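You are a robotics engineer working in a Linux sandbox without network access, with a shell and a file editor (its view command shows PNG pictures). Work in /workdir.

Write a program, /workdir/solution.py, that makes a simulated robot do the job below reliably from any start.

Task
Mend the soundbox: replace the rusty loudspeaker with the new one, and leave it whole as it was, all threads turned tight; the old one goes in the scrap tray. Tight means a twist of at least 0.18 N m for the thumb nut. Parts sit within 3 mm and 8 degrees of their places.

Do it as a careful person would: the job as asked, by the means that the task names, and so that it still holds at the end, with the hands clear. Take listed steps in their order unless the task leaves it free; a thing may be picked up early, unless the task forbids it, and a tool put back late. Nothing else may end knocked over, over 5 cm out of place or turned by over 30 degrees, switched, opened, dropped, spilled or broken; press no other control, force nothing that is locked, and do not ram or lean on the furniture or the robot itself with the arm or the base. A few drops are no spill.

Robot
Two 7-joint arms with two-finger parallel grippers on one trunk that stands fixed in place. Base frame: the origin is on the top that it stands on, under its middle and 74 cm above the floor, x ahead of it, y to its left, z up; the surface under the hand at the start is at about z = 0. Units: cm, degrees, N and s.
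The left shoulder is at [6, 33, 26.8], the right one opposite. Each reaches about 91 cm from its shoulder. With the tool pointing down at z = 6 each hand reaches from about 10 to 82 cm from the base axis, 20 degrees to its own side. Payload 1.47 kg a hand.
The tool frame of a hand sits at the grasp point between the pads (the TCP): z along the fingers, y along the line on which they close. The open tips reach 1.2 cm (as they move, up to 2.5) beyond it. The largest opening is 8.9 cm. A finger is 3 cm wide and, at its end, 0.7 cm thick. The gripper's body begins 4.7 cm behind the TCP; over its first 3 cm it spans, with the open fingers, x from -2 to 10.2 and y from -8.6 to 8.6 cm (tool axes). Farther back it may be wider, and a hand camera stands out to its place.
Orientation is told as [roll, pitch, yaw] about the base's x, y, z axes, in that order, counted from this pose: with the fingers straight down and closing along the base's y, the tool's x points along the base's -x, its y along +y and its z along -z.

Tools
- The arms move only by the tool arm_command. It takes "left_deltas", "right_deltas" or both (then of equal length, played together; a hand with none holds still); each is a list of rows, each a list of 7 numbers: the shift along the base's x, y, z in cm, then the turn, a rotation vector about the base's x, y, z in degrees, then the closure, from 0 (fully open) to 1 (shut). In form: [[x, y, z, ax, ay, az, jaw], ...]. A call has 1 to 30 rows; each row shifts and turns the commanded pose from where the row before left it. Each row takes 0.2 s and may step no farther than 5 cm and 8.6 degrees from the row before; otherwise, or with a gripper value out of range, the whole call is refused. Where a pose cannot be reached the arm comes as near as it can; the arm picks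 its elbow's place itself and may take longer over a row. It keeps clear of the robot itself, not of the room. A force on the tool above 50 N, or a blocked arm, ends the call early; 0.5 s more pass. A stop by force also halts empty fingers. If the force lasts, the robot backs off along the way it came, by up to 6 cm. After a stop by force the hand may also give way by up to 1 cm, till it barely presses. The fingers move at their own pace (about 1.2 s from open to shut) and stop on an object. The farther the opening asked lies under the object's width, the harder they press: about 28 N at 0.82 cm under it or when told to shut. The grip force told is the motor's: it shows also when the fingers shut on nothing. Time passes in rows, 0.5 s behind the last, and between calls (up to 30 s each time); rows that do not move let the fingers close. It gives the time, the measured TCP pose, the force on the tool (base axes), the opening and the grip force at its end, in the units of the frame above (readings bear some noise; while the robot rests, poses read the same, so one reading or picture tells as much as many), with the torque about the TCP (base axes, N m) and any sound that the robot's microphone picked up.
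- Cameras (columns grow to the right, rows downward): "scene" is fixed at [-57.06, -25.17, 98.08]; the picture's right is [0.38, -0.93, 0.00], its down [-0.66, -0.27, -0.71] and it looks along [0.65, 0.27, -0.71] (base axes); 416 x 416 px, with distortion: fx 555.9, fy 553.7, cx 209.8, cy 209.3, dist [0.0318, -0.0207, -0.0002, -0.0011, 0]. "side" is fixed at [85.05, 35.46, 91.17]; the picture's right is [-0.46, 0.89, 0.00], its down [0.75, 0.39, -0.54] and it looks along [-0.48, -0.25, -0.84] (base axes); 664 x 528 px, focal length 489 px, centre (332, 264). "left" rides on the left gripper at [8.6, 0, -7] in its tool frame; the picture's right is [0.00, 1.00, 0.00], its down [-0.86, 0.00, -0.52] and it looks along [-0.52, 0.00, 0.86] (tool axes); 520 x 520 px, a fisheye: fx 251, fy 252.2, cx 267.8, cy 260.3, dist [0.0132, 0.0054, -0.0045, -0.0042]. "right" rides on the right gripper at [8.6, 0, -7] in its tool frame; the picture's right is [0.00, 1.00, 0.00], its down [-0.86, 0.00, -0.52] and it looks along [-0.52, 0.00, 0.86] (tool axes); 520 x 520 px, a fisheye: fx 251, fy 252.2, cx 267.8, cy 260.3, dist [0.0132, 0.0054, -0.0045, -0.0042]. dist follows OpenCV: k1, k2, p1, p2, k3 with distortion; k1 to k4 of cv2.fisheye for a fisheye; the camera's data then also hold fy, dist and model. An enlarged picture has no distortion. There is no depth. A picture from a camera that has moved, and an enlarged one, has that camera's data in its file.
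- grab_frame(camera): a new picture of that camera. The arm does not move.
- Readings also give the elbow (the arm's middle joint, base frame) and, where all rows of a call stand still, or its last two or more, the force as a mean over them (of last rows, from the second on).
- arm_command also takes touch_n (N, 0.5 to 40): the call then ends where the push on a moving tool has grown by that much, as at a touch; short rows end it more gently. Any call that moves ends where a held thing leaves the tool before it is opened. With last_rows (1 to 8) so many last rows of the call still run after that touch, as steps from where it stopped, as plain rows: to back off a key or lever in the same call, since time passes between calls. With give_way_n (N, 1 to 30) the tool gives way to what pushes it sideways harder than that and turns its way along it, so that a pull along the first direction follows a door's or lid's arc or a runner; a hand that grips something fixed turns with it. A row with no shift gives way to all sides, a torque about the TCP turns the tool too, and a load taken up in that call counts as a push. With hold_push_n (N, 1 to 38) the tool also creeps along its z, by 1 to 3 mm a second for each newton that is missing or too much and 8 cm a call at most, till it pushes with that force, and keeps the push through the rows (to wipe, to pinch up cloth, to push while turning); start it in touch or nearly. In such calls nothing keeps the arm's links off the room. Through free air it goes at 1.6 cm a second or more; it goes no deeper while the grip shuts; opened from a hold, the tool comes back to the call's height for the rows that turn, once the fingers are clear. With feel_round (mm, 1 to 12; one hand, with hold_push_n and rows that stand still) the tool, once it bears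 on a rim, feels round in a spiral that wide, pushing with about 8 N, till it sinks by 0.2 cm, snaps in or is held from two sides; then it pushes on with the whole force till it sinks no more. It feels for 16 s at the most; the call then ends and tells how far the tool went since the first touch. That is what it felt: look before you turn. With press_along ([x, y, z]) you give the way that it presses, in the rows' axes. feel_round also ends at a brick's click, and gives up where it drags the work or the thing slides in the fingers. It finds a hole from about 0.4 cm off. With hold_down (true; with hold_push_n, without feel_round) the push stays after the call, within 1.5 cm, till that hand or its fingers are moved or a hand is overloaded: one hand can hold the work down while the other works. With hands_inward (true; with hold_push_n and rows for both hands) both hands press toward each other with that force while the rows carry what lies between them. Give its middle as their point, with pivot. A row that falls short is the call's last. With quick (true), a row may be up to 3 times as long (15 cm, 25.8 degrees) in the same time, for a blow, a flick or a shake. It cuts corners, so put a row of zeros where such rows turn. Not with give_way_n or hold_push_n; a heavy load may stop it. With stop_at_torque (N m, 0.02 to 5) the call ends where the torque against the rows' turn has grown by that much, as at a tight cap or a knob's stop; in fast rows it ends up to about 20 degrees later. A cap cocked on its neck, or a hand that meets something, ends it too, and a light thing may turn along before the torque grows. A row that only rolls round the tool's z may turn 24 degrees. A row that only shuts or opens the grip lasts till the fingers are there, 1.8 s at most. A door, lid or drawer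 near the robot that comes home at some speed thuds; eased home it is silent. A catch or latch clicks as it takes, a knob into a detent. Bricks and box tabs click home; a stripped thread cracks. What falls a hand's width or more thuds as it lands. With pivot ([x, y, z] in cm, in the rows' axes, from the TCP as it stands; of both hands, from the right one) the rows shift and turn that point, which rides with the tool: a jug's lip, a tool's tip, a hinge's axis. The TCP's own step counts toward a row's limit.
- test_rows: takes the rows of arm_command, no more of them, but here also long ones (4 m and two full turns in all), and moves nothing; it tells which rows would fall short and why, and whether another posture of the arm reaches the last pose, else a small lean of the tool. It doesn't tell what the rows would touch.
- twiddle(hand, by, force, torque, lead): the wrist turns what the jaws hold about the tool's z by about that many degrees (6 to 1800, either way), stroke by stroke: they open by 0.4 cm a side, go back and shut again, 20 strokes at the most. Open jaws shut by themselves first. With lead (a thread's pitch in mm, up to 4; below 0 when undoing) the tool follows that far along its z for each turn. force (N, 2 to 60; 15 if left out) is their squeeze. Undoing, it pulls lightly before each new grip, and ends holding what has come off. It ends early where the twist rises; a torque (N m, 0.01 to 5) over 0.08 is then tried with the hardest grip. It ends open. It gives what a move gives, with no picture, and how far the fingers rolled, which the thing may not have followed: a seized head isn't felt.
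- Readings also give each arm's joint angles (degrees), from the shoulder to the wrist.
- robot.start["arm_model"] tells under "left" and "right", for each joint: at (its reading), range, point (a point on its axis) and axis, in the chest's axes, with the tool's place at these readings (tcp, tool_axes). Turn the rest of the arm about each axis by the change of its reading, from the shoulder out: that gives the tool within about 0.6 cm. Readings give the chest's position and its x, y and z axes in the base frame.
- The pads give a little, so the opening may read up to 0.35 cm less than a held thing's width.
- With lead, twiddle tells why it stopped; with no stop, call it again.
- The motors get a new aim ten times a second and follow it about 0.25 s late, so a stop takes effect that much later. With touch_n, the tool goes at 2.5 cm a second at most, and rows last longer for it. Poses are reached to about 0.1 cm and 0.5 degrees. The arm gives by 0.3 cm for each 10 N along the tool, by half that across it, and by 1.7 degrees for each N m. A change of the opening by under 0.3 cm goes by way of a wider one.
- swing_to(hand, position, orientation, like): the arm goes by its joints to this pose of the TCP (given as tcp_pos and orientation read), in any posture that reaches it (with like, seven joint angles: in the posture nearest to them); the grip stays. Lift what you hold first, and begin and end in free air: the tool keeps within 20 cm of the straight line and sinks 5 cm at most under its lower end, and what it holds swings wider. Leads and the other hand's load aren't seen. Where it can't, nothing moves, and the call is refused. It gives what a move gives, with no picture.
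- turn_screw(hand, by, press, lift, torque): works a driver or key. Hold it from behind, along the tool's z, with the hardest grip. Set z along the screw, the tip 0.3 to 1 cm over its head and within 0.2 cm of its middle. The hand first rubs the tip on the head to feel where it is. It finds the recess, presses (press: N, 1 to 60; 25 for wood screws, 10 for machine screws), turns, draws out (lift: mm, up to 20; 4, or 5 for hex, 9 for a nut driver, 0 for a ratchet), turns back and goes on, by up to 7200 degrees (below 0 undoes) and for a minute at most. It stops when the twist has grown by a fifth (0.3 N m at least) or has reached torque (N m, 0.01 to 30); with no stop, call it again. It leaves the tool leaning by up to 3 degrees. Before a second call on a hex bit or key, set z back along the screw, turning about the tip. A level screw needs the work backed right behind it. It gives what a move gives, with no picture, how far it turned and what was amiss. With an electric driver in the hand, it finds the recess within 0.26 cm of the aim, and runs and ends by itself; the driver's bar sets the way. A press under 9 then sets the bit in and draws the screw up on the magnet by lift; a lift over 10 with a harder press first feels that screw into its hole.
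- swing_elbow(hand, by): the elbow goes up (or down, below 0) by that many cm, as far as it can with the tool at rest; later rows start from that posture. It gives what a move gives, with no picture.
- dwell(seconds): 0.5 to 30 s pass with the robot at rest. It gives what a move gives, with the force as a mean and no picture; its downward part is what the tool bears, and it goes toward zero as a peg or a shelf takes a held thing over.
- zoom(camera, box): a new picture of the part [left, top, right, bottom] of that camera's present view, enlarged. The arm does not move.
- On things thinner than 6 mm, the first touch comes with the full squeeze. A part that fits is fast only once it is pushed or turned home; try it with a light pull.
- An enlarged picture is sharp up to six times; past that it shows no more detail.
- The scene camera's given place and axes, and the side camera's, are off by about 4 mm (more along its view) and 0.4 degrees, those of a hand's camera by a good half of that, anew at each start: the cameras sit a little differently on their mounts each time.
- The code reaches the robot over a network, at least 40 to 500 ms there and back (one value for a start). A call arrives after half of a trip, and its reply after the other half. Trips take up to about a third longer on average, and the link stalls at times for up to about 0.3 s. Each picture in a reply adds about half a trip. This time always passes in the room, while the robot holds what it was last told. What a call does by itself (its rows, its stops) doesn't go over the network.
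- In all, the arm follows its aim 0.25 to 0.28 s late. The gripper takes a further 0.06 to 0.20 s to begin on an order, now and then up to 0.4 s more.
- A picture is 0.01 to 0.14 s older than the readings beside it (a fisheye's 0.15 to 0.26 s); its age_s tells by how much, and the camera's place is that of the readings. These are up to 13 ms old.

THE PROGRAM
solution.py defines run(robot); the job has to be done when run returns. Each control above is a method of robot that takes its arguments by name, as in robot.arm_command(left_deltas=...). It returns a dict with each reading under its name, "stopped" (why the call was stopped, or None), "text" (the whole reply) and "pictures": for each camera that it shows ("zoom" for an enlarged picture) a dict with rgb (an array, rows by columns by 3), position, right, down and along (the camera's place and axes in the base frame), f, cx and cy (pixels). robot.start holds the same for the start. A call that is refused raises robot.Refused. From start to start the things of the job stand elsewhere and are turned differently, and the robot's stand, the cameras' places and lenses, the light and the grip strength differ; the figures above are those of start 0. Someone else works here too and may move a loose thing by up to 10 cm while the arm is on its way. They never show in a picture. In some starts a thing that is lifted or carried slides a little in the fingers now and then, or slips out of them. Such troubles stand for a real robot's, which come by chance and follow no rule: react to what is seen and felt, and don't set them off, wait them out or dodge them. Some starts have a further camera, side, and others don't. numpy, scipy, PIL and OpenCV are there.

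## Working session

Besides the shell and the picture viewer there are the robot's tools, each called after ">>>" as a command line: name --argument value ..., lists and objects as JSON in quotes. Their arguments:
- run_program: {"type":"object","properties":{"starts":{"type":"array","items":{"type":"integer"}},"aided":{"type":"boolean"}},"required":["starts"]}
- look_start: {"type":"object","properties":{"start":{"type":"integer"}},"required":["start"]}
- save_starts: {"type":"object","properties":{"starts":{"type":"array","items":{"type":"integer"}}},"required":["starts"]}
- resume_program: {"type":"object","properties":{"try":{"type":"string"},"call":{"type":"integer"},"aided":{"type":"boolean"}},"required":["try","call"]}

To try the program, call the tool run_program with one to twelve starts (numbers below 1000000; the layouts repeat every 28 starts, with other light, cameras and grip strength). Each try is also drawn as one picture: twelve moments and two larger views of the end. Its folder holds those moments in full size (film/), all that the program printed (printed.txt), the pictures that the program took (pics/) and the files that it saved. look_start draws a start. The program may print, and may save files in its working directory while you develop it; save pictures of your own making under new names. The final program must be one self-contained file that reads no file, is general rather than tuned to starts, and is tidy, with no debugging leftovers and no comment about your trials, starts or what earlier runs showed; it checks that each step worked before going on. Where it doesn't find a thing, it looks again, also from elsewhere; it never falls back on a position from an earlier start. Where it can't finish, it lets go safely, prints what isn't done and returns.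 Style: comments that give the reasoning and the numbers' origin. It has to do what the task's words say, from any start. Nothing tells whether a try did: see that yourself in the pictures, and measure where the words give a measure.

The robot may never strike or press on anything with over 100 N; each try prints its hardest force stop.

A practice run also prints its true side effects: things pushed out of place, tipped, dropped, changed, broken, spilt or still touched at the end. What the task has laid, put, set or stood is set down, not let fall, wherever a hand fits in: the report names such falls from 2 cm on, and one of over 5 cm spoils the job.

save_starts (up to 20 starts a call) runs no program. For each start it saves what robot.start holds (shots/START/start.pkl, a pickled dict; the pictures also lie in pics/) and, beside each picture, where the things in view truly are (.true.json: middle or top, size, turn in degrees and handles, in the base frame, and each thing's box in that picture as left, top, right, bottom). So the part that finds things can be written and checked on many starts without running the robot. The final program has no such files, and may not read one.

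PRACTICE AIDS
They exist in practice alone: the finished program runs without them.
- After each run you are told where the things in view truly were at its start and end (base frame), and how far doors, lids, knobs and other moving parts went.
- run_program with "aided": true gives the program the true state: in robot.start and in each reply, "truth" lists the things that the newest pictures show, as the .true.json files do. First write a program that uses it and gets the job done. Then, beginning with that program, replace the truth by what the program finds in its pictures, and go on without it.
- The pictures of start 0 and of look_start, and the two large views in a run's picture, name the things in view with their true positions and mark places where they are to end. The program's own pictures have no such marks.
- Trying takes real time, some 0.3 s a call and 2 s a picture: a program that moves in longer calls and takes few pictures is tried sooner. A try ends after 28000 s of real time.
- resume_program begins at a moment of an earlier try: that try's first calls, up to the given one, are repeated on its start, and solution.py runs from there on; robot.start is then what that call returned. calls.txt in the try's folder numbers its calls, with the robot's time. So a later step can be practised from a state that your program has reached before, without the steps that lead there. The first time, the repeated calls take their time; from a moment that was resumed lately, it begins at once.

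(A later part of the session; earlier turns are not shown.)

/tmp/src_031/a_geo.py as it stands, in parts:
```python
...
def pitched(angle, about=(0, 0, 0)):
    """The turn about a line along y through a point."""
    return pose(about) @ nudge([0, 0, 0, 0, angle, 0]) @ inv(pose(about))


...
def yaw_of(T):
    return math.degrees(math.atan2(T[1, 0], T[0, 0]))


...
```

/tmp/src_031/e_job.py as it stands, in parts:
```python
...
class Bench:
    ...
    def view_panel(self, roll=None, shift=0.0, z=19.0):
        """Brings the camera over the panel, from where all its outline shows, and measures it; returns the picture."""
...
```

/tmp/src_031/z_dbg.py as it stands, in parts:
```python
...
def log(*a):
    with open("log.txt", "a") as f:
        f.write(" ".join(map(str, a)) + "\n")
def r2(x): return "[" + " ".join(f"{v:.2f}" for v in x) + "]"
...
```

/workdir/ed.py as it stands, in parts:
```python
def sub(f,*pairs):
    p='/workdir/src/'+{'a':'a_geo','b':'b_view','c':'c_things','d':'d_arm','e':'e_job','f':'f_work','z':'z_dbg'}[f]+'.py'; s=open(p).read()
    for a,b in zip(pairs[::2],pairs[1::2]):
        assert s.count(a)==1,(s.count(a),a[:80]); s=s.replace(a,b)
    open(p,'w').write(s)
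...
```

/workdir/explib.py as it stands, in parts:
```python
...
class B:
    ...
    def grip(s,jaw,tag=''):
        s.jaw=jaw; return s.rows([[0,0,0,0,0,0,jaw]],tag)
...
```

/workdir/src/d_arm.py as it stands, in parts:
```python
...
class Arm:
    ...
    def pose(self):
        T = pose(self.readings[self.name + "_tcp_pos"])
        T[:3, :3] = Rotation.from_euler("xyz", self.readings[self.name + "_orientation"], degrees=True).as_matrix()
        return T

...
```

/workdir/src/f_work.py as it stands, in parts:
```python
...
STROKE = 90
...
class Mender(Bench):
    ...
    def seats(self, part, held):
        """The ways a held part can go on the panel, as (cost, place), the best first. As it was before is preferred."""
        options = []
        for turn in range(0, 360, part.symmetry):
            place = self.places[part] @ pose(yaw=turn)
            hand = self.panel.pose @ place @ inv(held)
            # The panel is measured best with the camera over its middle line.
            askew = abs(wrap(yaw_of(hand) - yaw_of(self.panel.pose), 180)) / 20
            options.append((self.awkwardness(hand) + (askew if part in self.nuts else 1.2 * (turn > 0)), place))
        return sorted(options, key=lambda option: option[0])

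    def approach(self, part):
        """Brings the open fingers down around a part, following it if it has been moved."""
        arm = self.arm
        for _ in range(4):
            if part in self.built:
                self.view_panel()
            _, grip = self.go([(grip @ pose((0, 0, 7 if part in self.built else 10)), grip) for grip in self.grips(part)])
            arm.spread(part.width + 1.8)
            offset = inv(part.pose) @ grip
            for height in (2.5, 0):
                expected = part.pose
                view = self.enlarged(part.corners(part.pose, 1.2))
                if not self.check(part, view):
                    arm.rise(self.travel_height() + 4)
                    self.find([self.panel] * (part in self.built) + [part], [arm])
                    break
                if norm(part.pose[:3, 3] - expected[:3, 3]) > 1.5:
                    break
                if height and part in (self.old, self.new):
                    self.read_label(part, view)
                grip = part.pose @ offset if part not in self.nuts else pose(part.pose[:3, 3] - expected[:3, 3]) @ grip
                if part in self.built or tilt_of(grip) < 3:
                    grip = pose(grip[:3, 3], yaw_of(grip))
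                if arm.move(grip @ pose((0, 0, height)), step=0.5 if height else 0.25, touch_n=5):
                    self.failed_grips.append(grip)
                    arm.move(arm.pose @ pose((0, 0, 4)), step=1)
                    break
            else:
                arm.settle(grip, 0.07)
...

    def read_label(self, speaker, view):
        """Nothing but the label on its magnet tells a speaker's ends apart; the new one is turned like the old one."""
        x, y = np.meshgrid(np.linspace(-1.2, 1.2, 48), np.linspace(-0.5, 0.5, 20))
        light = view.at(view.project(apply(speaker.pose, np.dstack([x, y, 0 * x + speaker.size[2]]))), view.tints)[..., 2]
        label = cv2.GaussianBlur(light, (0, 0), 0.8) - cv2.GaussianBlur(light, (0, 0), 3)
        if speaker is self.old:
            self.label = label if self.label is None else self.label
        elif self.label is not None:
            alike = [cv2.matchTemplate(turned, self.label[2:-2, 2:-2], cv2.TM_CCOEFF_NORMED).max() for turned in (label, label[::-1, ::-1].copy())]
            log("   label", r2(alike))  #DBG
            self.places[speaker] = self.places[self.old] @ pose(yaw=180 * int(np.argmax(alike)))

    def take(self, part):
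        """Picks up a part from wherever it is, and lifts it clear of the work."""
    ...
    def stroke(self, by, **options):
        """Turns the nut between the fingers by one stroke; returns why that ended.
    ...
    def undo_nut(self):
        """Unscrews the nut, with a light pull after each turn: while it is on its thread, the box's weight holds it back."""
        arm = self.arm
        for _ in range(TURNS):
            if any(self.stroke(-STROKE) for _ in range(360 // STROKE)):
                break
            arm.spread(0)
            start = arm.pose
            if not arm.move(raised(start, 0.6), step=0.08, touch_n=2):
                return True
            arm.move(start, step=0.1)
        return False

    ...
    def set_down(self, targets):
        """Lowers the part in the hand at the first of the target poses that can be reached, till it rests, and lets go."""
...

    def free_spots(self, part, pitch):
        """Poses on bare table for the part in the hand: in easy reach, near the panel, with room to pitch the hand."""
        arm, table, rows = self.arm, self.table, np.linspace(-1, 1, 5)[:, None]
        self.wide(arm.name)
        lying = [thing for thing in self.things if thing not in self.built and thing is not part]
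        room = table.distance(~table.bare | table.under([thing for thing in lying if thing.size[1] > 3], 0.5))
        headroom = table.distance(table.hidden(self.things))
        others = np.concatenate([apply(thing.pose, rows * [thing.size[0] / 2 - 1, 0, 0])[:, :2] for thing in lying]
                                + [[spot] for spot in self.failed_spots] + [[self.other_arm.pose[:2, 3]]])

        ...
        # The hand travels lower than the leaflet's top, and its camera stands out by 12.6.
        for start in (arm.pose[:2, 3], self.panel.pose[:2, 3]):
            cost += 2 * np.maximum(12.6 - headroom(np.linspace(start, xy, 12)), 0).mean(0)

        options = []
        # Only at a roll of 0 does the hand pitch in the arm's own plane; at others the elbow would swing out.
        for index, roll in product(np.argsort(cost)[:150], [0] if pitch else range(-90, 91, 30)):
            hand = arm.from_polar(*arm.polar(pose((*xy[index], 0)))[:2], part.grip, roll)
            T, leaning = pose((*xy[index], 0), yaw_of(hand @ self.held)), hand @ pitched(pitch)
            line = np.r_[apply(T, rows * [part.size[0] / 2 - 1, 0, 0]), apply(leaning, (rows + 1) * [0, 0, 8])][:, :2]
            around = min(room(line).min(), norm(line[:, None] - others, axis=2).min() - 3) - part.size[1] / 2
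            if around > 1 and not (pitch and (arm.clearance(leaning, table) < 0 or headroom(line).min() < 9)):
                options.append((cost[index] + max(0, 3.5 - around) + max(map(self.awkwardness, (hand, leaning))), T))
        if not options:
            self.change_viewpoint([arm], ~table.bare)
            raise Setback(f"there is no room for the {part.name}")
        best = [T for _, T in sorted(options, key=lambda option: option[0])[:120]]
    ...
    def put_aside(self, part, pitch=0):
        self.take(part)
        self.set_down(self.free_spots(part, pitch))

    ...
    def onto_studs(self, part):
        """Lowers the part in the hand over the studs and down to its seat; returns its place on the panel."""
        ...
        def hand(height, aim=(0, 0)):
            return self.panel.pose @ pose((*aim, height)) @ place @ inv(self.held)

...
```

```bash
cd /workdir; sed -n 260,490p src/f_work.py; cat src/z_dbg.py; cat build.py; cat run_x.py
```

```text
            line = np.r_[apply(T, rows * [part.size[0] / 2 - 1, 0, 0]), apply(leaning, (rows + 1) * [0, 0, 8])][:, :2]
            around = min(room(line).min(), norm(line[:, None] - others, axis=2).min() - 3) - part.size[1] / 2
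            if around > 1 and not (pitch and (arm.clearance(leaning, table) < 0 or headroom(line).min() < 9)):
                options.append((cost[index] + max(0, 3.5 - around) + max(map(self.awkwardness, (hand, leaning))), T))
        if not options:
            self.change_viewpoint([arm], ~table.bare)
            raise Setback(f"there is no room for the {part.name}")
        best = [T for _, T in sorted(options, key=lambda option: option[0])[:120]]
        return best[::math.ceil(len(best) / 12)]

    def put_aside(self, part, pitch=0):
        self.take(part)
        self.set_down(self.free_spots(part, pitch))

    def scrap(self, part):
        """Lays the old speaker in the tray. The tray is measured from beside it, where the speaker does not hide it."""
        self.take(part)
        for _ in range(3):
            targets = [self.tray.pose @ pose((x, y, 0.4), turn + skew) for turn in (0, 180) for x, y, skew in IN_TRAY]
            targets.sort(key=lambda T: self.awkwardness(T @ inv(self.held)) + norm(six_of(inv(self.tray.pose) @ T)[:2]) / 2
                         + abs(wrap(yaw_of(T) - yaw_of(self.tray.pose), 180)) / 20)
            hands = [T @ inv(self.held) for T in targets]
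            self.go([(at_height(hand @ pose((x, 0, 0)), self.travel_height() + 1), hand) for hand in hands for x in (6, 0)])
            expected = self.tray.pose
            if not self.check(self.tray):
                self.find([self.tray], [self.arm])
            elif norm(self.tray.pose[:2, 3] - expected[:2, 3]) < 1.5:
                break
        self.set_down([self.tray.pose @ inv(expected) @ T for T in targets])
        if not self.is_scrapped():
            raise Setback(f"the {part.name} is not in the tray")

    def is_scrapped(self):
        self.arm.rise(CLEAR + 10)
        if not self.check(self.tray):
            self.find([self.tray, self.old], [self.arm])
        return (abs(self.old.corners(inv(self.tray.pose) @ self.old.pose)[:4]) < (10, 6.5, 2)).all()

    # -----------------------------------------------------------------------------------------------------------------
    # Building in
    # -----------------------------------------------------------------------------------------------------------------

    def onto_studs(self, part):
        """Lowers the part in the hand over the studs and down to its seat; returns its place on the panel."""
        arm, tips = self.arm, STUD_TOP - part.plate - part.seat
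        places = [place for _, place in self.seats(part, self.held)]
        hands = [self.panel.pose @ place @ inv(self.held) for place in places]
        _, chosen = self.go([(at_height(hand, self.travel_height()), hand) for hand in hands])
        place = next(place for place, hand in zip(places, hands) if hand is chosen)

        def hand(height, aim=(0, 0)):
            return self.panel.pose @ pose((*aim, height)) @ place @ inv(self.held)

        for aim in AIMS:
            self.measure_hold()
            if part in self.nuts:
                place = pose(place[:3, 3], yaw_of(inv(self.panel.pose) @ part.pose))
            if not self.check(self.panel) or norm(hand(0)[:2, 3] - arm.pose[:2, 3]) > 3:
                self.view_panel(z=self.travel_height() + 2)
                raise Setback("the panel is not where it was")
            clear = at_height(hand(0, aim), max(arm.pose[2, 3], hand(tips + 0.8)[2, 3]))
            if not arm.move(clear, hand(tips + 0.25, aim), step=0.5, touch_n=5):
                arm.settle(hand(tips + 0.25, aim), 0.04)
                touched = arm.move(hand(tips - 0.6, aim), step=0.1, touch_n=3)
                log("   AIM", part.name, r2(aim), "off", r2(six_of(inv(hand(tips)) @ arm.pose)), touched)  #DBG
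                if arm.pose[2, 3] < hand(tips - 0.35)[2, 3]:
                    break
            arm.rise(hand(tips + 1.2)[2, 3])
        else:
            raise Setback(f"the {part.name} does not go over the studs")

        rest = THREAD_LENGTH if part in self.nuts else 0
        for _ in range(5):
            # A stud that rubs in its hole may end a move early.
            if arm.pose[2, 3] > hand(rest + 0.8)[2, 3] and arm.move(hand(rest + 0.5, aim), step=0.4, touch_n=7):
                continue
            arm.move(hand(rest - 0.25, aim), step=0.1, touch_n=4)
            log("   SEAT", part.name, r2(six_of(inv(hand(rest)) @ arm.pose)))  #DBG
            self.measure_hold()
            if arm.pose[2, 3] < hand(rest + 0.2)[2, 3]:
                return place
        raise Setback(f"the {part.name} does not go down to its seat")

    def build_in(self, part):
        if not (part in self.built and self.is_seated(part)):
            self.take(part)
            self.built[part] = self.onto_studs(part)
        if part in self.nuts:
            # The wrist turns about its own axis, so a nut that has slid in the fingers is gripped anew.
            if self.carried and (norm(self.held[:3, 3] + [0, 0, part.grip]) > 0.3 or tilt_of(self.held) > 4):
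                self.let_go()
            if self.carried is None:
                self.approach(part)
            self.carried = None
            tight = self.tighten_nut()
            self.arm.spread(part.width + 1.6)
            if not tight:
                raise Setback("the thumb nut did not come tight")
        elif self.carried:
            self.let_go()
        self.arm.rise(CLEAR + 4)
        if not self.is_seated(part):
            raise Setback(f"the {part.name} does not sit in its place")

    def is_seated(self, part):
        """Looks whether a part lies in its place on the panel, well within the 3 mm and 8 degrees allowed."""
        view = self.view_panel()
        if not (self.check(part, view) or self.check(part)):
            return False
        error = inv(self.panel.pose @ self.built[part]) @ part.pose
        log("   SEATED", part.name, r2(six_of(error)))  #DBG
        return norm(error[:2, 3]) < 0.25 and abs(error[2, 3]) < 0.25 and tilt_of(error) < 4

    # -----------------------------------------------------------------------------------------------------------------
    # When something goes wrong
    # -----------------------------------------------------------------------------------------------------------------

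    def recover(self):
        """Gets the hand clear of the work, and looks for the part that it held if that is gone."""
        part, arm = self.carried, self.arm
        if part is not None and arm.gap < part.width - 0.6:
            part.pose = pose((*arm.pose[:2, 3], 0), yaw_of(part.pose))
            self.lost, self.carried, self.rolling = part, None, None
        arm.rise(self.travel_height())
        if self.lost and not self.carried:
            self.look_down_for(self.lost)
        if self.lost in self.nuts:
            self.stand_up(self.lost)
        self.lost = None

    def look_down_for(self, part):
        arm = self.arm
        arm.rise(CLEAR + 8)
        arm.move(pose(arm.pose[:3, 3], yaw_of(arm.pose)))
        arm.spread(8.85)
        self.find([part], [arm])

    def stand_up(self, nut):
        """A nut may fall on its rim or its head. It is taken to open table, where its height tells, and rolled over."""
        if not self.carried and norm(six_of(inv(self.panel.pose @ self.places[nut]) @ nut.pose)[:5] / [1, 1, 3, 30, 30]) < 0.4:
            # It has dropped onto its stud, and may have caught the thread.
            self.built[nut] = self.places[nut]
            return
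        in_the_open = room_to_pitch = False
        for _ in range(12):
            # The shape is fitted upright, so that a nut on its head seems sunk into the table by the height of its hub.
            tilt, on_head = tilt_of(nut.pose), nut.pose[2, 3] < -0.25
            if self.rolling:
                self.tip_out(nut)
                in_the_open, room_to_pitch = True, False
            elif not self.carried and 70 < tilt < 110:
                self.grip_to_roll(nut, yaw_of(nut.pose[:, 2:]), 180, PAD_TIP, 0)
            elif self.carried or tilt > 8 or not in_the_open or on_head and not room_to_pitch:
                self.put_aside(nut, GRIP_PITCH)
                in_the_open = room_to_pitch = True
            elif on_head:
                self.grip_to_roll(nut, yaw_of(nut.pose), 30, PAD_CORNER, GRIP_PITCH)
            else:
                return
        raise Setback("the thumb nut could not be stood up")

    def grip_to_roll(self, nut, yaw, period, point, pitch):
        """Picks a nut up with a point of the pads, at the roll nearest to 0, so that it is rolled on and never back."""
        arm, middle = self.arm, apply(nut.pose, NUT_MIDDLE)
        bearing, distance, roll = arm.polar(pose(middle, yaw))
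        grip = arm.from_polar(bearing, distance, middle[2], wrap(roll, period)) @ pitched(pitch) @ inv(pose(point))
        self.go([(at_height(grip, CLEAR + 2), grip)])
        if not pitch and self.check(nut):
            grip = pose(apply(nut.pose, NUT_MIDDLE) - middle) @ grip
        arm.spread(nut.width + 1.4)
        log("   TIP", r2(apply(nut.pose, NUT_MIDDLE)), pitch, round(arm.polar(grip)[2]))  #DBG
        if arm.move(raised(grip, 1), step=0.5, touch_n=4) or arm.move(grip, step=0.1, touch_n=2.5):
            arm.move(raised(arm.pose, 0.2))
        arm.spread(0)
        if abs(arm.gap - nut.width) > 0.4:
            arm.spread(nut.width + 1.4)
            raise Setback("the fingers missed the thumb nut")
        self.carried, self.held, self.rolling = nut, inv(arm.pose) @ nut.pose, point
        arm.rise(self.travel_height())

    def tip_out(self, nut):
        """Sets the nut down on open table with the hand pitched the other way."""
        arm, point = self.arm, self.rolling
        middles = [arm.from_polar(*arm.polar(T)[:2], nut.width / 2, 0) for T in self.free_spots(nut, RELEASE_PITCH)]
        _, hand = self.go([(at_height(T, self.travel_height()), T @ pitched(RELEASE_PITCH) @ inv(pose(point))) for T in middles])
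        arm.move(at_height(hand, arm.pose[2, 3]))
        if not arm.move(raised(hand, 1), step=0.5, touch_n=4):
            arm.move(raised(hand, -0.8), step=0.15, touch_n=2.5)
        nut.pose, self.carried, self.rolling = pose([*apply(hand, point)[:2], 0]), None, None
        arm.spread(nut.width + 1.4)
        self.look_down_for(nut)

    def withdraw(self):
        """Lays down what is still in the hand, and lifts the hand away from the work."""
        try:
            if self.rolling:
                self.tip_out(self.carried)
            elif self.carried:
                self.put_aside(self.carried)
        except (Setback, self.robot.Refused) as trouble:
            print(f"The hand could not be emptied: {trouble}.")
        self.arm.rise(30)


def run(robot):
    mender = Mender(robot)
    steps = [("find the", lambda _: mender.begin(), mender.panel), *mender.steps()]
    for index, (verb, action, part) in enumerate(steps):
        log("STEP", verb, part.name)  #DBG
        for attempt in range(12):
            try:
                if attempt:
                    mender.recover()
                action(part)
                break
            except (Setback, robot.Refused) as trouble:
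                print(f"Trying to {verb} {part.name}: {trouble}.")
                log("SETBACK", trouble)  #DBG
        else:
            print("Not done: " + "; ".join(f"{verb} {part.name}" for verb, _, part in steps[index:]) + ".")
            break
    else:
        print("The soundbox is mended.")
    mender.withdraw()
#DBGFILE
import json
LOG = []
def log(*a):
    with open("log.txt", "a") as f:
        f.write(" ".join(map(str, a)) + "\n")
def r2(x): return "[" + " ".join(f"{v:.2f}" for v in x) + "]"
def log_call(arm, control, arguments, reply):
    n = arm.name
    extra = {k: v for k, v in arguments.items() if k in ("touch_n", "by", "torque", "feel_round")}
    known = ("stops so far", "stopped", "time", "left", "right", "chest", "head")
    more = [x[:160] for x in reply["text"].split("\n") if not x.startswith(known)]
    log(f"{reply['time']:.0f}", n[0], control[:3], len(arguments.get(n + "_deltas", [])), extra or "", r2(reply[n + "_tcp_pos"]), reply[n + "_orientation"], "F", reply[n + "_wrist_force"],
        "gap", reply[n + "_finger_gap"], "e", round(float(np.cross(heading(arm.polar(arm.pose @ WRIST)[0]), np.array(reply[n + "_elbow"][:2]) - arm.shoulder))), "j", round(reply[n + "_joint angles"][2]), round(reply[n + "_joint angles"][6]), (reply["stopped"] or "")[:110], more or "")
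def log_test(arm, goals, reply):
    if "every row is in reach" not in reply["text"]:
        log("   cannot", arm.name, r2(goals[-1][:3, 3]), round(arm.polar(goals[-1])[2]), reply["text"][:200].replace("\n", " "))
COUNT = [0]
def log_fit(bench, view, thing, T, edges, colours=0, tag=""):
    COUNT[0] += 1
    log("   fit", COUNT[0], tag, thing.name, r2(T[:3, 3]), f"yaw {yaw_of(T):.1f} tilt {tilt_of(T):.1f} edges {edges:.2f} col {colours:.2f}")
    im = np.ascontiguousarray(view.rgb[:, :, ::-1]).astype("u1")
    e = Edges(view, thing, T, bench.screens(thing, T))
    if len(e.points):
        e.match(2)
        for p, m, o in zip(e.pixels, e.matched, e.offset):
            cv2.circle(im, (int(p[0] * 8), int(p[1] * 8)), 6, (0, 255, 0) if m and abs(o) < 1.2 else (255, 0, 255), -1, cv2.LINE_AA, 3)
    cv2.putText(im, f"{COUNT[0]} {tag} {thing.name} {edges:.2f} {colours:.2f}", (5, 40), 0, .7, (0, 255, 255), 2)
    cv2.imwrite(f"fit{COUNT[0]:03d}.jpg", im)
    import pickle
    keep = {k: v for k, v in view.__dict__.items() if k not in ("rgb", "tints", "screens")}
    pickle.dump((keep, cv2.imencode(".png", view.rgb.astype("u1"))[1], thing.name, T, bench.arm.gap, bench.held, bench.panel.pose, [(p.name, q) for p, q in bench.built.items()], bench.carried and bench.carried.name), open(f"fit{COUNT[0]:03d}.pkl", "wb"))
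import sys,glob,re
final='final' in sys.argv; out=''
for f in sorted(glob.glob('/workdir/src/*.py')):
    s=open(f).read()
    if s.startswith('#DBGFILE') and final: continue
    out+=s.rstrip('\n')+'\n\n\n'
if final: out=''.join(l for l in out.splitlines(True) if '#DBG' not in l)
for a in sys.argv[1:]:
    if a.endswith('.py'): out+=open(a).read()
out=re.sub(r'\n{4,}','\n\n\n',out).rstrip('\n')+'\n'
open('/workdir/solution.py','w').write(out); compile(out,'solution.py','exec'); print(len(out.splitlines()),'lines')

def run(robot):
    m = Mender(robot); m.begin(); nut = min(m.nuts, key=lambda n: norm(n.pose[:2, 3] - m.arm.shoulder))
    try:
        m.put_aside(nut); m.build_in(nut)
    except Setback as e: print(e)
```

```bash
cd /workdir; for s in 67 76; do echo == $s; grep -n "torque" runs/034_start$s/log.txt | tail -7 | cut -c1-330; grep -c torque runs/034_start$s/log.txt; grep "touch_n': 2}" runs/034_start$s/log.txt | cut -c1-140; tail -4 runs/034_start$s/log.txt | cut -c1-200; done; cat runs/034_start76/printed.txt | head -30
```

```text
== 67
258:799 l twi 0 {'by': 90, 'torque': 0.26} [16.39 18.77 10.32] [0.1, 0.1, 73.2] F [-0.1, -1.0, -0.1] gap 3.83 e 16 j -40 -24  ['fingers rolled: 90.0', 'strokes: 2']
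260:810 l twi 0 {'by': 90, 'torque': 0.26} [16.40 18.80 10.29] [-0.1, -0.1, 73.2] F [-0.1, 0.2, -1.2] gap 3.83 e 11 j -28 -33  ['fingers rolled: 90.0', 'strokes: 2']
262:821 l twi 0 {'by': 90, 'torque': 0.26} [16.41 18.80 10.31] [0.1, -0.1, 73.4] F [0.5, 0.5, 0.4] gap 3.83 e 9 j -25 -35  ['fingers rolled: 90.0', 'strokes: 2']
264:832 l twi 0 {'by': 90, 'torque': 0.26} [16.39 18.78 10.33] [0.1, 0.1, 73.4] F [-0.2, 0.5, 1.0] gap 3.72 e 10 j -27 -34  ['fingers rolled: 90.0', 'strokes: 2']
266:850 l twi 0 {'by': 90, 'torque': 0.26} [16.39 18.81 10.33] [0.0, 0.2, 154.8] F [-0.1, -0.5, 0.1] gap 3.67 e 9 j -24 45 the twist at the wrist rose to the torque asked for ['fingers rolled: 37.0', 'strokes: 2']
268:865 l twi 0 {'by': 90, 'torque': 0.35} [16.40 18.82 10.33] [0.1, 0.1, 156.7] F [-0.5, 0.8, -0.1] gap 3.92 e 11 j -29 51 the twist at the wrist rose to the torque asked for ['fingers rolled: 21.0', 'strokes: 2']
270:879 l twi 0 {'by': 90, 'torque': 0.26} [16.43 18.80 10.31] [0.0, 0.0, 154.8] F [0.0, 0.6, 0.7] gap 3.72 e 10 j -28 48 the twist at the wrist rose to the torque asked for ['fingers rolled: 1.0', 'strokes: 2']
28
119 l arm 9 {'touch_n': 2} [16.45 18.75 10.12] [-0.1, 0.0, 164.0] F [-0.1, -0.6, 0.5] gap 2.43 e 9 j -25 55 stopped in row 2 (left hand): th
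167 l arm 9 {'touch_n': 2} [16.43 18.75 10.20] [-0.2, 0.2, 164.0] F [0.8, -1.3, 0.3] gap 2.39 e 9 j -24 55 stopped in row 3 (left hand): the
215 l arm 9 {'touch_n': 2} [16.46 18.76 10.26] [0.1, 0.1, 163.8] F [-0.7, 1.2, 1.5] gap 2.39 e 9 j -24 54 stopped in row 2 (left hand): the 
263 l arm 9 {'touch_n': 2} [16.49 18.73 10.34] [-0.1, 0.2, 164.1] F [0.2, 0.0, 1.1] gap 2.4 e 8 j -22 53 stopped in row 2 (left hand): the f
311 l arm 9 {'touch_n': 2} [16.44 18.75 10.45] [0.0, 0.1, 163.9] F [-0.4, 0.2, -0.1] gap 2.41 e 7 j -19 51 stopped in row 2 (left hand): the
359 l arm 9 {'touch_n': 2} [16.42 18.76 10.50] [-0.1, 0.1, 163.9] F [1.0, -0.3, 0.9] gap 2.38 e 7 j -18 51 stopped in row 3 (left hand): the
407 l arm 9 {'touch_n': 2} [16.47 18.75 10.62] [-0.2, 0.1, 163.9] F [0.5, 0.2, -0.4] gap 2.39 e 6 j -15 48 stopped in row 3 (left hand): the
456 l arm 9 {'touch_n': 2} [16.45 18.76 11.35] [0.1, 0.2, 163.9] F [0.2, 0.5, -0.2] gap 2.39 e 5 j -13 47  
884 l arm 8 {'touch_n': 10} [18.38 19.29 18.99] [-0.1, -0.1, -166.3] F [0.1, 0.5, -0.6] gap 4.25 e 9 j -16 77  
   fit 32  panel [22.12 20.23 -0.02] yaw 13.5 tilt 0.2 edges 0.99 col 0.86
   fit 33  thumb nut [16.37 18.82 7.30] yaw 45.6 tilt 0.3 edges 0.90 col 0.90
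   SEATED thumb nut [-0.03 -0.01 0.00 0.00 0.00 -2.93]
== 76
269:739 r twi 0 {'by': 90, 'torque': 0.26} [14.82 -17.85 9.95] [0.0, -0.5, -155.3] F [0.2, -0.2, -0.2] gap 3.71 e -10 j -28 54  ['fingers rolled: 90.0', 'strokes: 2']
271:751 r twi 0 {'by': 90, 'torque': 0.26} [14.83 -17.93 9.92] [0.6, 0.2, -155.0] F [0.3, 0.0, -0.8] gap 3.7 e -12 j -31 57  ['fingers rolled: 90.0', 'strokes: 2']
273:762 r twi 0 {'by': 90, 'torque': 0.26} [14.79 -17.90 9.92] [-0.1, 0.6, -155.1] F [-1.1, 0.8, 0.7] gap 3.71 e -14 j -37 61  ['fingers rolled: 90.0', 'strokes: 2']
275:776 r twi 0 {'by': 90, 'torque': 0.26} [14.87 -17.87 9.91] [-0.8, -0.2, -154.9] F [0.5, -0.7, -0.3] gap 3.72 e -12 j -33 57  ['fingers rolled: 90.0', 'strokes: 2']
277:792 r twi 0 {'by': 90, 'torque': 0.26} [14.84 -17.85 9.91] [-0.4, -0.2, -78.1] F [-0.4, -0.9, 0.7] gap 3.59 e -19 j -47 -9 the twist at the wrist rose to the torque asked for ['fingers rolled: 1.0', 'strokes: 2']
279:806 r twi 0 {'by': 90, 'torque': 0.35} [14.85 -17.82 9.89] [-0.2, -0.2, -98.5] F [-0.2, -0.3, 0.3] gap 3.58 e -16 j -42 8 the twist at the wrist rose to the torque asked for ['fingers rolled: 10.0', 'strokes: 2']
281:820 r twi 0 {'by': 90, 'torque': 0.26} [14.82 -17.83 9.89] [0.0, 0.1, -69.1] F [-0.9, -0.1, -0.4] gap 3.85 e -18 j -45 -19 the twist at the wrist rose to the torque asked for ['fingers rolled: 1.0', 'strokes: 2']
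28
98 r arm 9 {'touch_n': 2} [14.96 -17.75 10.20] [0.1, 0.0, -63.9] F [-0.4, -1.6, 0.3] gap 2.44 e -10 j -26 -38 stopped in row 2 (right hand):
148 r arm 9 {'touch_n': 2} [14.96 -17.81 10.27] [0.0, 0.0, -64.1] F [0.3, -0.1, -0.6] gap 2.41 e -10 j -27 -37 stopped in row 2 (right hand)
197 r arm 9 {'touch_n': 2} [14.87 -17.75 10.34] [-0.1, -0.1, -63.9] F [0.1, -0.8, 1.1] gap 2.38 e -10 j -26 -38 stopped in row 2 (right hand
246 r arm 9 {'touch_n': 2} [14.90 -17.87 10.37] [-0.2, -0.1, -64.1] F [0.3, 0.6, -0.6] gap 2.4 e -10 j -27 -38 stopped in row 3 (right hand)
296 r arm 9 {'touch_n': 2} [14.89 -17.82 10.38] [-0.1, -0.1, -64.2] F [0.1, -0.6, 0.6] gap 2.39 e -15 j -37 -29 stopped in row 3 (right hand
348 r arm 9 {'touch_n': 2} [14.80 -17.83 11.09] [-0.2, 0.0, -64.1] F [0.7, 0.7, -0.6] gap 2.42 e -15 j -35 -30  
826 r arm 6  [15.05 -15.93 18.93] [-0.1, -0.3, -94.1] F [0.0, -0.3, -1.2] gap 4.24 e -17 j -28 4  
   fit 37  panel [15.29 -11.98 0.01] yaw 85.6 tilt 0.2 edges 0.95 col 0.86
   fit 38  thumb nut [14.84 -17.90 7.29] yaw 57.3 tilt 0.3 edges 0.91 col 0.97
   SEATED thumb nut [-0.03 -0.02 0.00 0.00 0.00 2.09]
```

```bash
cd /workdir; for f in runs/0{16,17,25,31}_*/log.txt; do if grep -q "left the tool\|slipped" $f; then echo "== $f"; awk '/^STEP/{s=$0} /left the tool|slipped/{print s " | " substr($0,1,110); n=3} n>0 && /fit/{print "      " $0; n--}' $f | cut -c1-170; fi; done
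```

```text
== runs/017_start11/log.txt
STEP take off the rear cover | 894 l arm 24 {'touch_n': 4} [-7.95 13.98 12.21] [-0.6, 0.2, 53.6] F [0.4, -0.6, 1.0] gap 0.0 j 40 -27 stopped 
STEP take off the rear cover | SETBACK the left arm was stopped: stopped in row 16 (left hand): the held thing left the tool; the commanded p
         fit 28  rear cover [-8.23 13.92 0.25] yaw 58.0 tilt 5.8 edges 0.52 col 0.88
         fit 29  rear cover [-7.99 14.13 -0.24] yaw 57.5 tilt 3.6 edges 0.51 col 0.97
         fit 30  rear cover [-8.08 13.52 -0.36] yaw 57.8 tilt 0.1 edges 0.99 col 0.98
STEP fit the thumb nut | 1420 l arm 5 {'touch_n': 15} [25.98 47.98 11.60] [0.2, -0.1, -129.0] F [-0.1, 1.0, 0.6] gap 0.01 j -13 22 stop
STEP fit the thumb nut | SETBACK the left arm was stopped: stopped in row 5 (left hand): the held thing left the tool; the commanded po
         fit 86  thumb nut [26.31 47.53 -0.17] yaw -13.6 tilt 2.5 edges 0.91 col 0.97
         fit 87  thumb nut [26.28 47.57 -0.03] yaw 44.3 tilt 0.3 edges 0.88 col 0.97
         fit 88  thumb nut [26.28 47.57 -0.01] yaw 14.5 tilt 0.3 edges 0.95 col 0.97
== runs/017_start15/log.txt
STEP fit the rear cover | 862 l arm 5 {'touch_n': 15} [32.00 45.95 10.77] [0.1, -0.3, 176.7] F [-0.3, 0.4, 0.8] gap 0.0 j 10 -34 stopped
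STEP fit the rear cover | SETBACK the left arm was stopped: stopped in row 2 (left hand): the held thing left the tool; the commanded po
         fit 60  rear cover [31.98 45.83 -0.03] yaw 173.7 tilt 0.2 edges 1.00 col 0.98
         fit 61  rear cover [31.99 45.82 -0.02] yaw -6.3 tilt 0.1 edges 0.98 col 0.97
         fit 62  rear cover [31.97 45.81 -0.03] yaw -6.2 tilt 0.1 edges 0.99 col 0.97
== runs/025_start46/log.txt
STEP fit the clamp strap | 764 r arm 5 {'touch_n': 15} [5.98 14.10 8.81] [-0.4, -0.1, -30.1] F [0.7, -0.3, -0.5] gap 0.02 j -36 -70 stopp
STEP fit the clamp strap | SETBACK the right arm was stopped: stopped in row 3 (right hand): the held thing left the tool; the commanded 
         fit 52  clamp strap [6.11 14.15 -0.19] yaw 152.0 tilt 1.6 edges 0.93 col 0.97
         fit 53  clamp strap [6.09 14.17 -0.16] yaw 152.0 tilt 1.4 edges 0.89 col 0.97
         fit 54  clamp strap [6.08 14.19 -0.03] yaw 152.0 tilt 0.5 edges 0.93 col 0.90
== runs/025_start49/log.txt
STEP scrap the rusty loudspeaker | 592 l arm 4 {'touch_n': 15} [36.91 16.85 12.53] [0.1, 0.2, 90.9] F [0.1, 0.5, -0.3] gap 0.01 j 8 -64 stopped i
STEP scrap the rusty loudspeaker | SETBACK the left arm was stopped: stopped in row 3 (left hand): the held thing left the tool; the commanded po
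         fit 37  rusty loudspeaker [36.86 16.75 2.82] yaw 91.5 tilt 0.1 edges 0.96 col 0.70
         fit 38  rusty loudspeaker [36.84 16.73 2.82] yaw 91.5 tilt 0.1 edges 0.97 col 0.81
         fit 39  rusty loudspeaker [36.89 16.76 2.82] yaw 91.5 tilt 0.1 edges 0.95 col 0.58
== runs/031_start70/log.txt
STEP fit the rear cover | 821 l arm 16  [35.80 54.57 21.21] [-0.3, -18.0, -85.3] F [0.9, -0.6, 0.4] gap 0.0 e 3 j -30 50 stopped in row 
STEP fit the rear cover | SETBACK the left arm was stopped: stopped in row 1 (left hand): the held thing left the tool; the commanded po
         fit 62  rear cover [35.24 53.97 0.01] yaw 95.8 tilt 0.2 edges 1.00 col 0.98
         fit 63  rear cover [35.26 53.93 -0.03] yaw 95.9 tilt 0.0 edges 1.00 col 0.88
         fit 64  rear cover [35.29 53.91 -0.04] yaw 95.9 tilt 0.0 edges 0.98 col 0.86
== runs/031_start71/log.txt
STEP take off the thumb nut | 264 l arm 2 {'touch_n': 15} [36.96 20.13 14.01] [0.6, -0.7, -1.7] F [0.2, -0.6, 0.5] gap 0.0 e -17 j 62 169 st
STEP take off the thumb nut | SETBACK the left arm was stopped: stopped in row 2 (left hand): the held thing left the tool; the commanded po
         fit 12  thumb nut [37.01 20.24 7.67] yaw 10.4 tilt 1.0 edges 0.88 col 0.87
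         fit 13  panel [32.32 16.60 -0.01] yaw 38.4 tilt 0.2 edges 0.98 col 0.79
         fit 14  thumb nut [36.92 20.23 7.74] yaw 41.1 tilt 0.5 edges 0.94 col 0.97
== runs/031_start72/log.txt
STEP fit the clamp strap | 901 l arm 18  [47.31 28.93 14.21] [-0.2, 0.3, -155.8] F [-0.6, 0.3, 0.1] gap 0.0 e 0 j -3 30 stopped in row 10
STEP fit the clamp strap | SETBACK the left arm was stopped: stopped in row 10 (left hand): the held thing left the tool; the commanded p
         fit 57  clamp strap [30.17 10.13 5.82] yaw 135.7 tilt 2.4 edges 0.12 col 0.78
         fit 58  clamp strap [33.10 6.60 1.67] yaw 168.2 tilt 24.6 edges 0.04 col 0.62
         fit 59  clamp strap [26.30 2.45 -0.09] yaw 20.7 tilt 3.2 edges 0.20 col 0.51
== runs/031_start75/log.txt
STEP fit the clamp strap | 885 l arm 6 {'touch_n': 15} [60.58 30.06 7.92] [-0.2, -18.1, 176.5] F [0.2, 0.4, 0.5] gap 0.0 e 3 j 15 6 stopp
STEP fit the clamp strap | SETBACK the left arm was stopped: stopped in row 3 (left hand): the held thing left the tool; the commanded po
         fit 53  clamp strap [60.01 30.42 -0.16] yaw 174.1 tilt 1.6 edges 0.92 col 0.97
         fit 54  clamp strap [60.01 30.43 -0.07] yaw -5.9 tilt 1.0 edges 0.95 col 0.97
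         fit 55  clamp strap [60.04 30.41 -0.02] yaw -5.9 tilt 0.4 edges 0.94 col 0.90
```

```bash
cd /workdir; cat run_drop.py; cat ed.py; ls runs | grep -E "^02[2-4]"; grep -h -A1 "DROP" runs/024_*/log.txt | cut -c1-200 | head -60
```

```text
# ---- practice only: opens the fingers at a random moment of a carry, to exercise the recovery
import random
_play, _run, B = Arm.play, run, []
_init = Mender.__init__
def init(self, robot):
    _init(self, robot); B.append(self); random.seed(int(abs(robot.start["left_tcp_pos"][0]) * 1000) + SEED)
Mender.__init__ = init
def play(self, rows, **options):
    b, rows = B[0] if B else None, np.asarray(rows, float)
    if b and b.carried is not None and self is b.arm and abs(rows).max() > 0.05 and RATE.get(b.carried.name.split()[-1], 0) * len(rows) > random.random():
        k = random.randrange(min(len(rows), 26)); part = b.carried
        if part.corners(self.pose @ b.held)[:, 2].min() + rows[:k, 2].sum() > 3:
            r = np.c_[rows, np.full(len(rows), self.closure)][:k + 4]; r[k:, 6] = 0.3
            if len(r) < k + 4: r = np.r_[r, [[0, 0, 0, 0, 0, 0, 0.3]] * (k + 4 - len(r))]
            z = (self.pose @ b.held)[2, 3] + rows[:k, 2].sum()
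            self.call("arm_command", **{self.name + "_deltas": r.tolist()}, **options)
            self.robot.dwell(seconds=1)
            th = [t for c in ("scene", self.name) for t in self.robot.grab_frame(camera=c)["truth"] if t["name"] == part.name]
            th = sorted(th, key=lambda t: norm(np.array(t["centre"][:2]) - self.pose[:2, 3]))[:1]
            log("DROP", part.name.split()[-1], f"from {z:.0f} v {norm(rows[k, :2]) * 5:.0f} panel", r2(six_of(inv(b.panel.pose) @ self.pose)[:2]), [(t["centre"], t["tilt"]) for t in th])
            _play(self, [[0, 0, 2.5, 0, 0, 0]] * 1); self.closure = 1; _play(self, np.zeros((1, 6)))
            raise Setback("injected")
    return _play(self, rows, **options)
Arm.play = play
SEED = 0
RATE = dict(nut=0.008, cover=0.008, strap=0.008, loudspeaker=0.008)
def sub(f,*pairs):
    p='/workdir/src/'+{'a':'a_geo','b':'b_view','c':'c_things','d':'d_arm','e':'e_job','f':'f_work','z':'z_dbg'}[f]+'.py'; s=open(p).read()
    for a,b in zip(pairs[::2],pairs[1::2]):
        assert s.count(a)==1,(s.count(a),a[:80]); s=s.replace(a,b)
    open(p,'w').write(s)
def between(f,a,b,new):
    p='/workdir/src/'+{'a':'a_geo','b':'b_view','c':'c_things','d':'d_arm','e':'e_job','f':'f_work','z':'z_dbg'}[f]+'.py'; s=open(p).read()
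    assert s.count(a)==1,(s.count(a),a); i=s.index(a); j=s.index(b,i+1) if b else len(s); open(p,'w').write(s[:i]+new+s[j:])
022_start6
023_start16
023_start17
023_start18
023_start19
023_start20
023_start21
023_start22
023_start23
024_start19
024_start20
024_start21
DROP nut from 12 v 3 panel [4.77 -3.13] [([27.1, 18.1, 8.4], 48)]
281 l arm 1  [27.31 16.28 16.80] [0.1, -0.1, -49.1] F [-0.4, -0.5, 0.3] gap 0.0 j 45 137  
--
DROP nut from 10 v 0 panel [17.28 21.85] [([27.9, 44.2, 0.8], 0)]
673 l arm 1  [27.88 44.14 13.45] [-0.8, -1.1, -153.2] F [0.4, 0.1, 0.6] gap 0.02 j -22 14  
--
DROP strap from 10 v 0 panel [0.05 -0.05] [([21.7, 16.9, 6.5], 0)]
807 l arm 1  [21.69 16.90 16.91] [0.1, -0.1, -154.3] F [-0.1, -0.1, 0.1] gap 0.02 j -6 76  
--
DROP loudspeaker from 3 v 0 panel [0.02 -0.11] [([21.7, 16.9, 4.4], 0)]
963 l arm 1  [21.72 16.97 9.75] [0.1, 0.0, 25.6] F [1.4, -0.5, 0.1] gap 0.0 j -37 -85  
--
DROP strap from 11 v 0 panel [-0.05 0.10] [([21.7, 17.0, 6.5], 0)]
1062 l arm 1  [21.58 17.10 14.62] [0.1, 1.1, -154.4] F [0.2, 0.2, 0.0] gap 0.0 j 7 68  
--
DROP cover from 11 v 0 panel [0.06 0.02] [([21.7, 17.0, 5.8], 0)]
1156 l arm 1  [21.81 16.99 19.03] [0.0, -0.5, -154.6] F [0.5, 0.2, -0.9] gap 0.0 j 6 66  
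--
DROP nut from 12 v 6 panel [0.13 13.55] [([8.5, -8.2, 1.2], 157)]
295 r arm 1  [1.93 -10.82 16.72] [-0.6, -0.8, 6.5] F [0.2, -0.2, -0.4] gap 0.0 j -14 -74  
--
DROP cover from 5 v 0 panel [-0.12 -0.02] [([36.9, 16.8, 5.8], 0)]
472 l arm 1  [36.94 16.69 21.35] [-0.2, 0.0, 91.6] F [-0.2, 0.6, -0.8] gap 0.0 j 8 -64  
--
DROP loudspeaker from 3 v 0 panel [-0.15 -0.01] [([36.8, 16.8, 4.4], 0)]
626 l arm 1  [36.86 16.67 10.21] [0.1, 0.5, -88.7] F [-0.5, -0.5, -0.5] gap 0.0 j 10 118  
--
DROP nut from 9 v 1 panel [5.83 0.03] [([36.9, 22.3, 9.3], 35)]
797 l arm 1  [36.61 22.76 14.48] [-0.3, 0.2, 91.0] F [0.3, 0.5, 0.9] gap 0.03 j -22 -62  
--
DROP nut from 9 v 0 panel [-5.93 0.02] [([39.3, 13.8, 8.0], 180)]
1149 l arm 1  [36.87 11.11 14.62] [-0.5, 0.2, 91.8] F [-0.2, 0.5, 0.5] gap 0.0 j -1 -53  
--
DROP nut from 9 v 0 panel [-5.36 -0.03] [([35.6, 13.7, 8.0], 0)]
1196 l arm 1  [37.00 11.70 14.61] [-0.3, -0.2, 83.7] F [1.7, 0.3, -0.5] gap 0.03 j 1 -62  
```

```bash
cd /workdir; cat > /tmp/e1.py <<'EOF'
from ed import *
sub('f','''            if any(self.stroke(-STROKE) for _ in range(360 // STROKE)):
                break
''','''            for _ in range(360 // STROKE):
                if stopped := self.stroke(-STROKE):
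                    return "come off" in stopped
''',
'''                if height and part in (self.old, self.new):
                    self.read_label(part, view)
''','''                if height and part in (self.old, self.new) and self.is_reversed(part, view):
                    part.pose = part.pose @ pose(yaw=180)
                    break
''',
'''    def read_label(self, speaker, view):
        """Nothing but the label on its magnet tells a speaker's ends apart; the new one is turned like the old one."""
''','''    def is_reversed(self, speaker, view):
        """Nothing but the label on its magnet tells a speaker's ends apart; they are counted as the old one's were."""
''',
'''        if speaker is self.old:
            self.label = label if self.label is None else self.label
        elif self.label is not None:
            alike = [cv2.matchTemplate(turned, self.label[2:-2, 2:-2], cv2.TM_CCOEFF_NORMED).max() for turned in (label, label[::-1, ::-1].copy())]
            log("   label", r2(alike))  #DBG
            self.places[speaker] = self.places[self.old] @ pose(yaw=180 * int(np.argmax(alike)))
''','''        if self.label is None:
            self.label = label[2:-2, 2:-2]
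        same, turned = (cv2.matchTemplate(image, self.label, cv2.TM_CCOEFF_NORMED).max() for image in (label, cv2.flip(label, -1)))
        log("   label", r2([same, turned]))  #DBG
        return turned > same + 0.05
''',
'''        for _ in range(4):
            if part in self.built:
                self.view_panel()
''','''        for _ in range(5):
            if part in self.built:
                self.view_panel()
''',
'''        """The ways a held part can go on the panel, as (cost, place), the best first. As it was before is preferred."""''',
'''        """The ways a held part can go on the panel, as (cost, place), the best first. End for end costs a new grip."""''',
'''    def free_spots(self, part, pitch):
        """Poses on bare table for the part in the hand: in easy reach, near the panel, with room to pitch the hand."""''',
'''    def free_spots(self, part, pitch=0, turn=0):
        """Poses on bare table for the part in the hand: in easy reach, near the panel, with room to pitch or turn the hand."""''',
'''yaw_of(hand @ self.held)), hand @ pitched(pitch)''','''yaw_of(hand @ self.held)), hand @ pose(yaw=turn) @ pitched(pitch)''',
'''    def put_aside(self, part, pitch=0):
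        self.take(part)
        self.set_down(self.free_spots(part, pitch))
''','''    def put_aside(self, part, pitch=0, turn=0):
        self.take(part)
        self.set_down(self.free_spots(part, pitch, turn))
''',
'''            self.take(part)
            self.built[part] = self.onto_studs(part)
''','''            self.take(part)
            if part not in self.nuts and abs(yaw_of(self.seats(part, self.held)[0][1])) > 90:
                # To go in the way round it was, it has to be held from the other side.
                self.put_aside(part, turn=180)
                self.take(part)
            self.built[part] = self.onto_studs(part)
''')
EOF
PYTHONPATH=. python3 /tmp/e1.py; grep -h "label" runs/0{16,17,25,31}_*/log.txt | sort | awk '{print $2,$3}' | tr '\n' ' '; python3 --version; python3 build.py
```

```text
[0.31 0.74] [0.32 0.75] [0.32 0.93] [0.34 0.81] [0.34 0.83] [0.34 0.84] [0.34 0.86] [0.35 0.78] [0.35 0.92] [0.37 0.90] [0.38 0.75] [0.38 0.85] [0.38 0.87] [0.38 0.89] [0.39 0.89] [0.40 0.89] [0.40 0.95] [0.42 0.95] [0.78 0.28] [0.82 0.33] [0.82 0.33] [0.83 0.36] [0.87 0.35] [0.87 0.35] [0.88 0.34] [0.89 0.38] [0.90 0.35] [0.90 0.39] [0.92 0.37] [0.92 0.38] [0.93 0.37] [0.93 0.37] [0.93 0.38] [0.93 0.39] [0.93 0.41] [0.94 0.39] [0.94 0.42] [0.95 0.36] [0.95 0.39] [0.97 0.39] [0.97 0.42] Python 3.13.15
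1566 lines
```

```bash
cd /workdir; cat > /tmp/e2.py <<'EOF'
from ed import *
sub('f','''part.pose = pose((*arm.pose[:2, 3], 0), yaw_of(part.pose))''','''part.pose = pose((*arm.pose[:2, 3], 0), yaw_of(arm.pose @ self.held))''')
EOF
PYTHONPATH=. python3 /tmp/e2.py; python3 build.py; rm -rf /tmp/src_035; cp -r src /tmp/src_035; cat summ.py
```

```text
1566 lines
import sys,glob,re,numpy as np
for d in sorted(glob.glob(f'runs/{sys.argv[1]}_*'),key=lambda d:int(d.split('start')[1])):
    L=open(d+'/log.txt').read().split('\n'); step='';prev=None;slides=[];low=[];aims=[];jam=0;rolled=[];tot=0;fails=0;j3=0;j7=0;F=0
    for l in L:
        if l.startswith('STEP'): step=l[5:9]+l.split()[-1]; prev=None
        m=re.match(r'\s+held \[(.*)\]',l)
        if m:
            h=np.array(m[1].split(),float)
            if prev is not None and np.linalg.norm(h[:3]-prev[:3])>.12: slides.append(step+str((h-prev)[[0,2,3,4]].round(1).tolist()).replace(' ',''))
            prev=h
        m=re.match(r'\s+fit (\d+) (held)? ?(.*?) \[.*edges (\S+) col (\S+)',l)
        if m and step[:4]!='find':
            e,c=float(m[4]),float(m[5])
            if e<.62 or (not m[2] and c<.6): fails+=1
            if (.55<e<.7 or (e>.62 and not m[2] and c<.66)): low.append(f"{m[1]}{'H' if m[2] else ''}{m[3].split()[-1][:3]}:{e:.2f}/{c:.2f}")
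        if 'AIM' in l: aims.append(l.split()[2][0]+('x' if 'True' in l else ''))
        if 'too hard' in l: jam+=1
        m=re.search(r"'by': 1800.*rolled: (\S+)'",l)
        if m:
            tot+=float(m[1])
            if 'rose to' in l: rolled.append(int(tot)); tot=0
        m=re.search(r' F \[(.*?)\].* j (\S+) (\S+)',l)
        if m:
            F=max(F,np.linalg.norm(np.array(m[1].split(','),float))); j3=max(j3,abs(int(m[2])))
            if 'twi' not in l: j7=max(j7,abs(int(m[3])))
    print(d[5:],'miss',''.join(a[0] for a in aims if 'x' in a),'jam',jam,'rolled',rolled,'badfits',fails,'j3',j3,'j7',j7,f'F{F:.0f}','cannot',sum('cannot' in l for l in L),'slides',*slides,'low',*low[:7])
```

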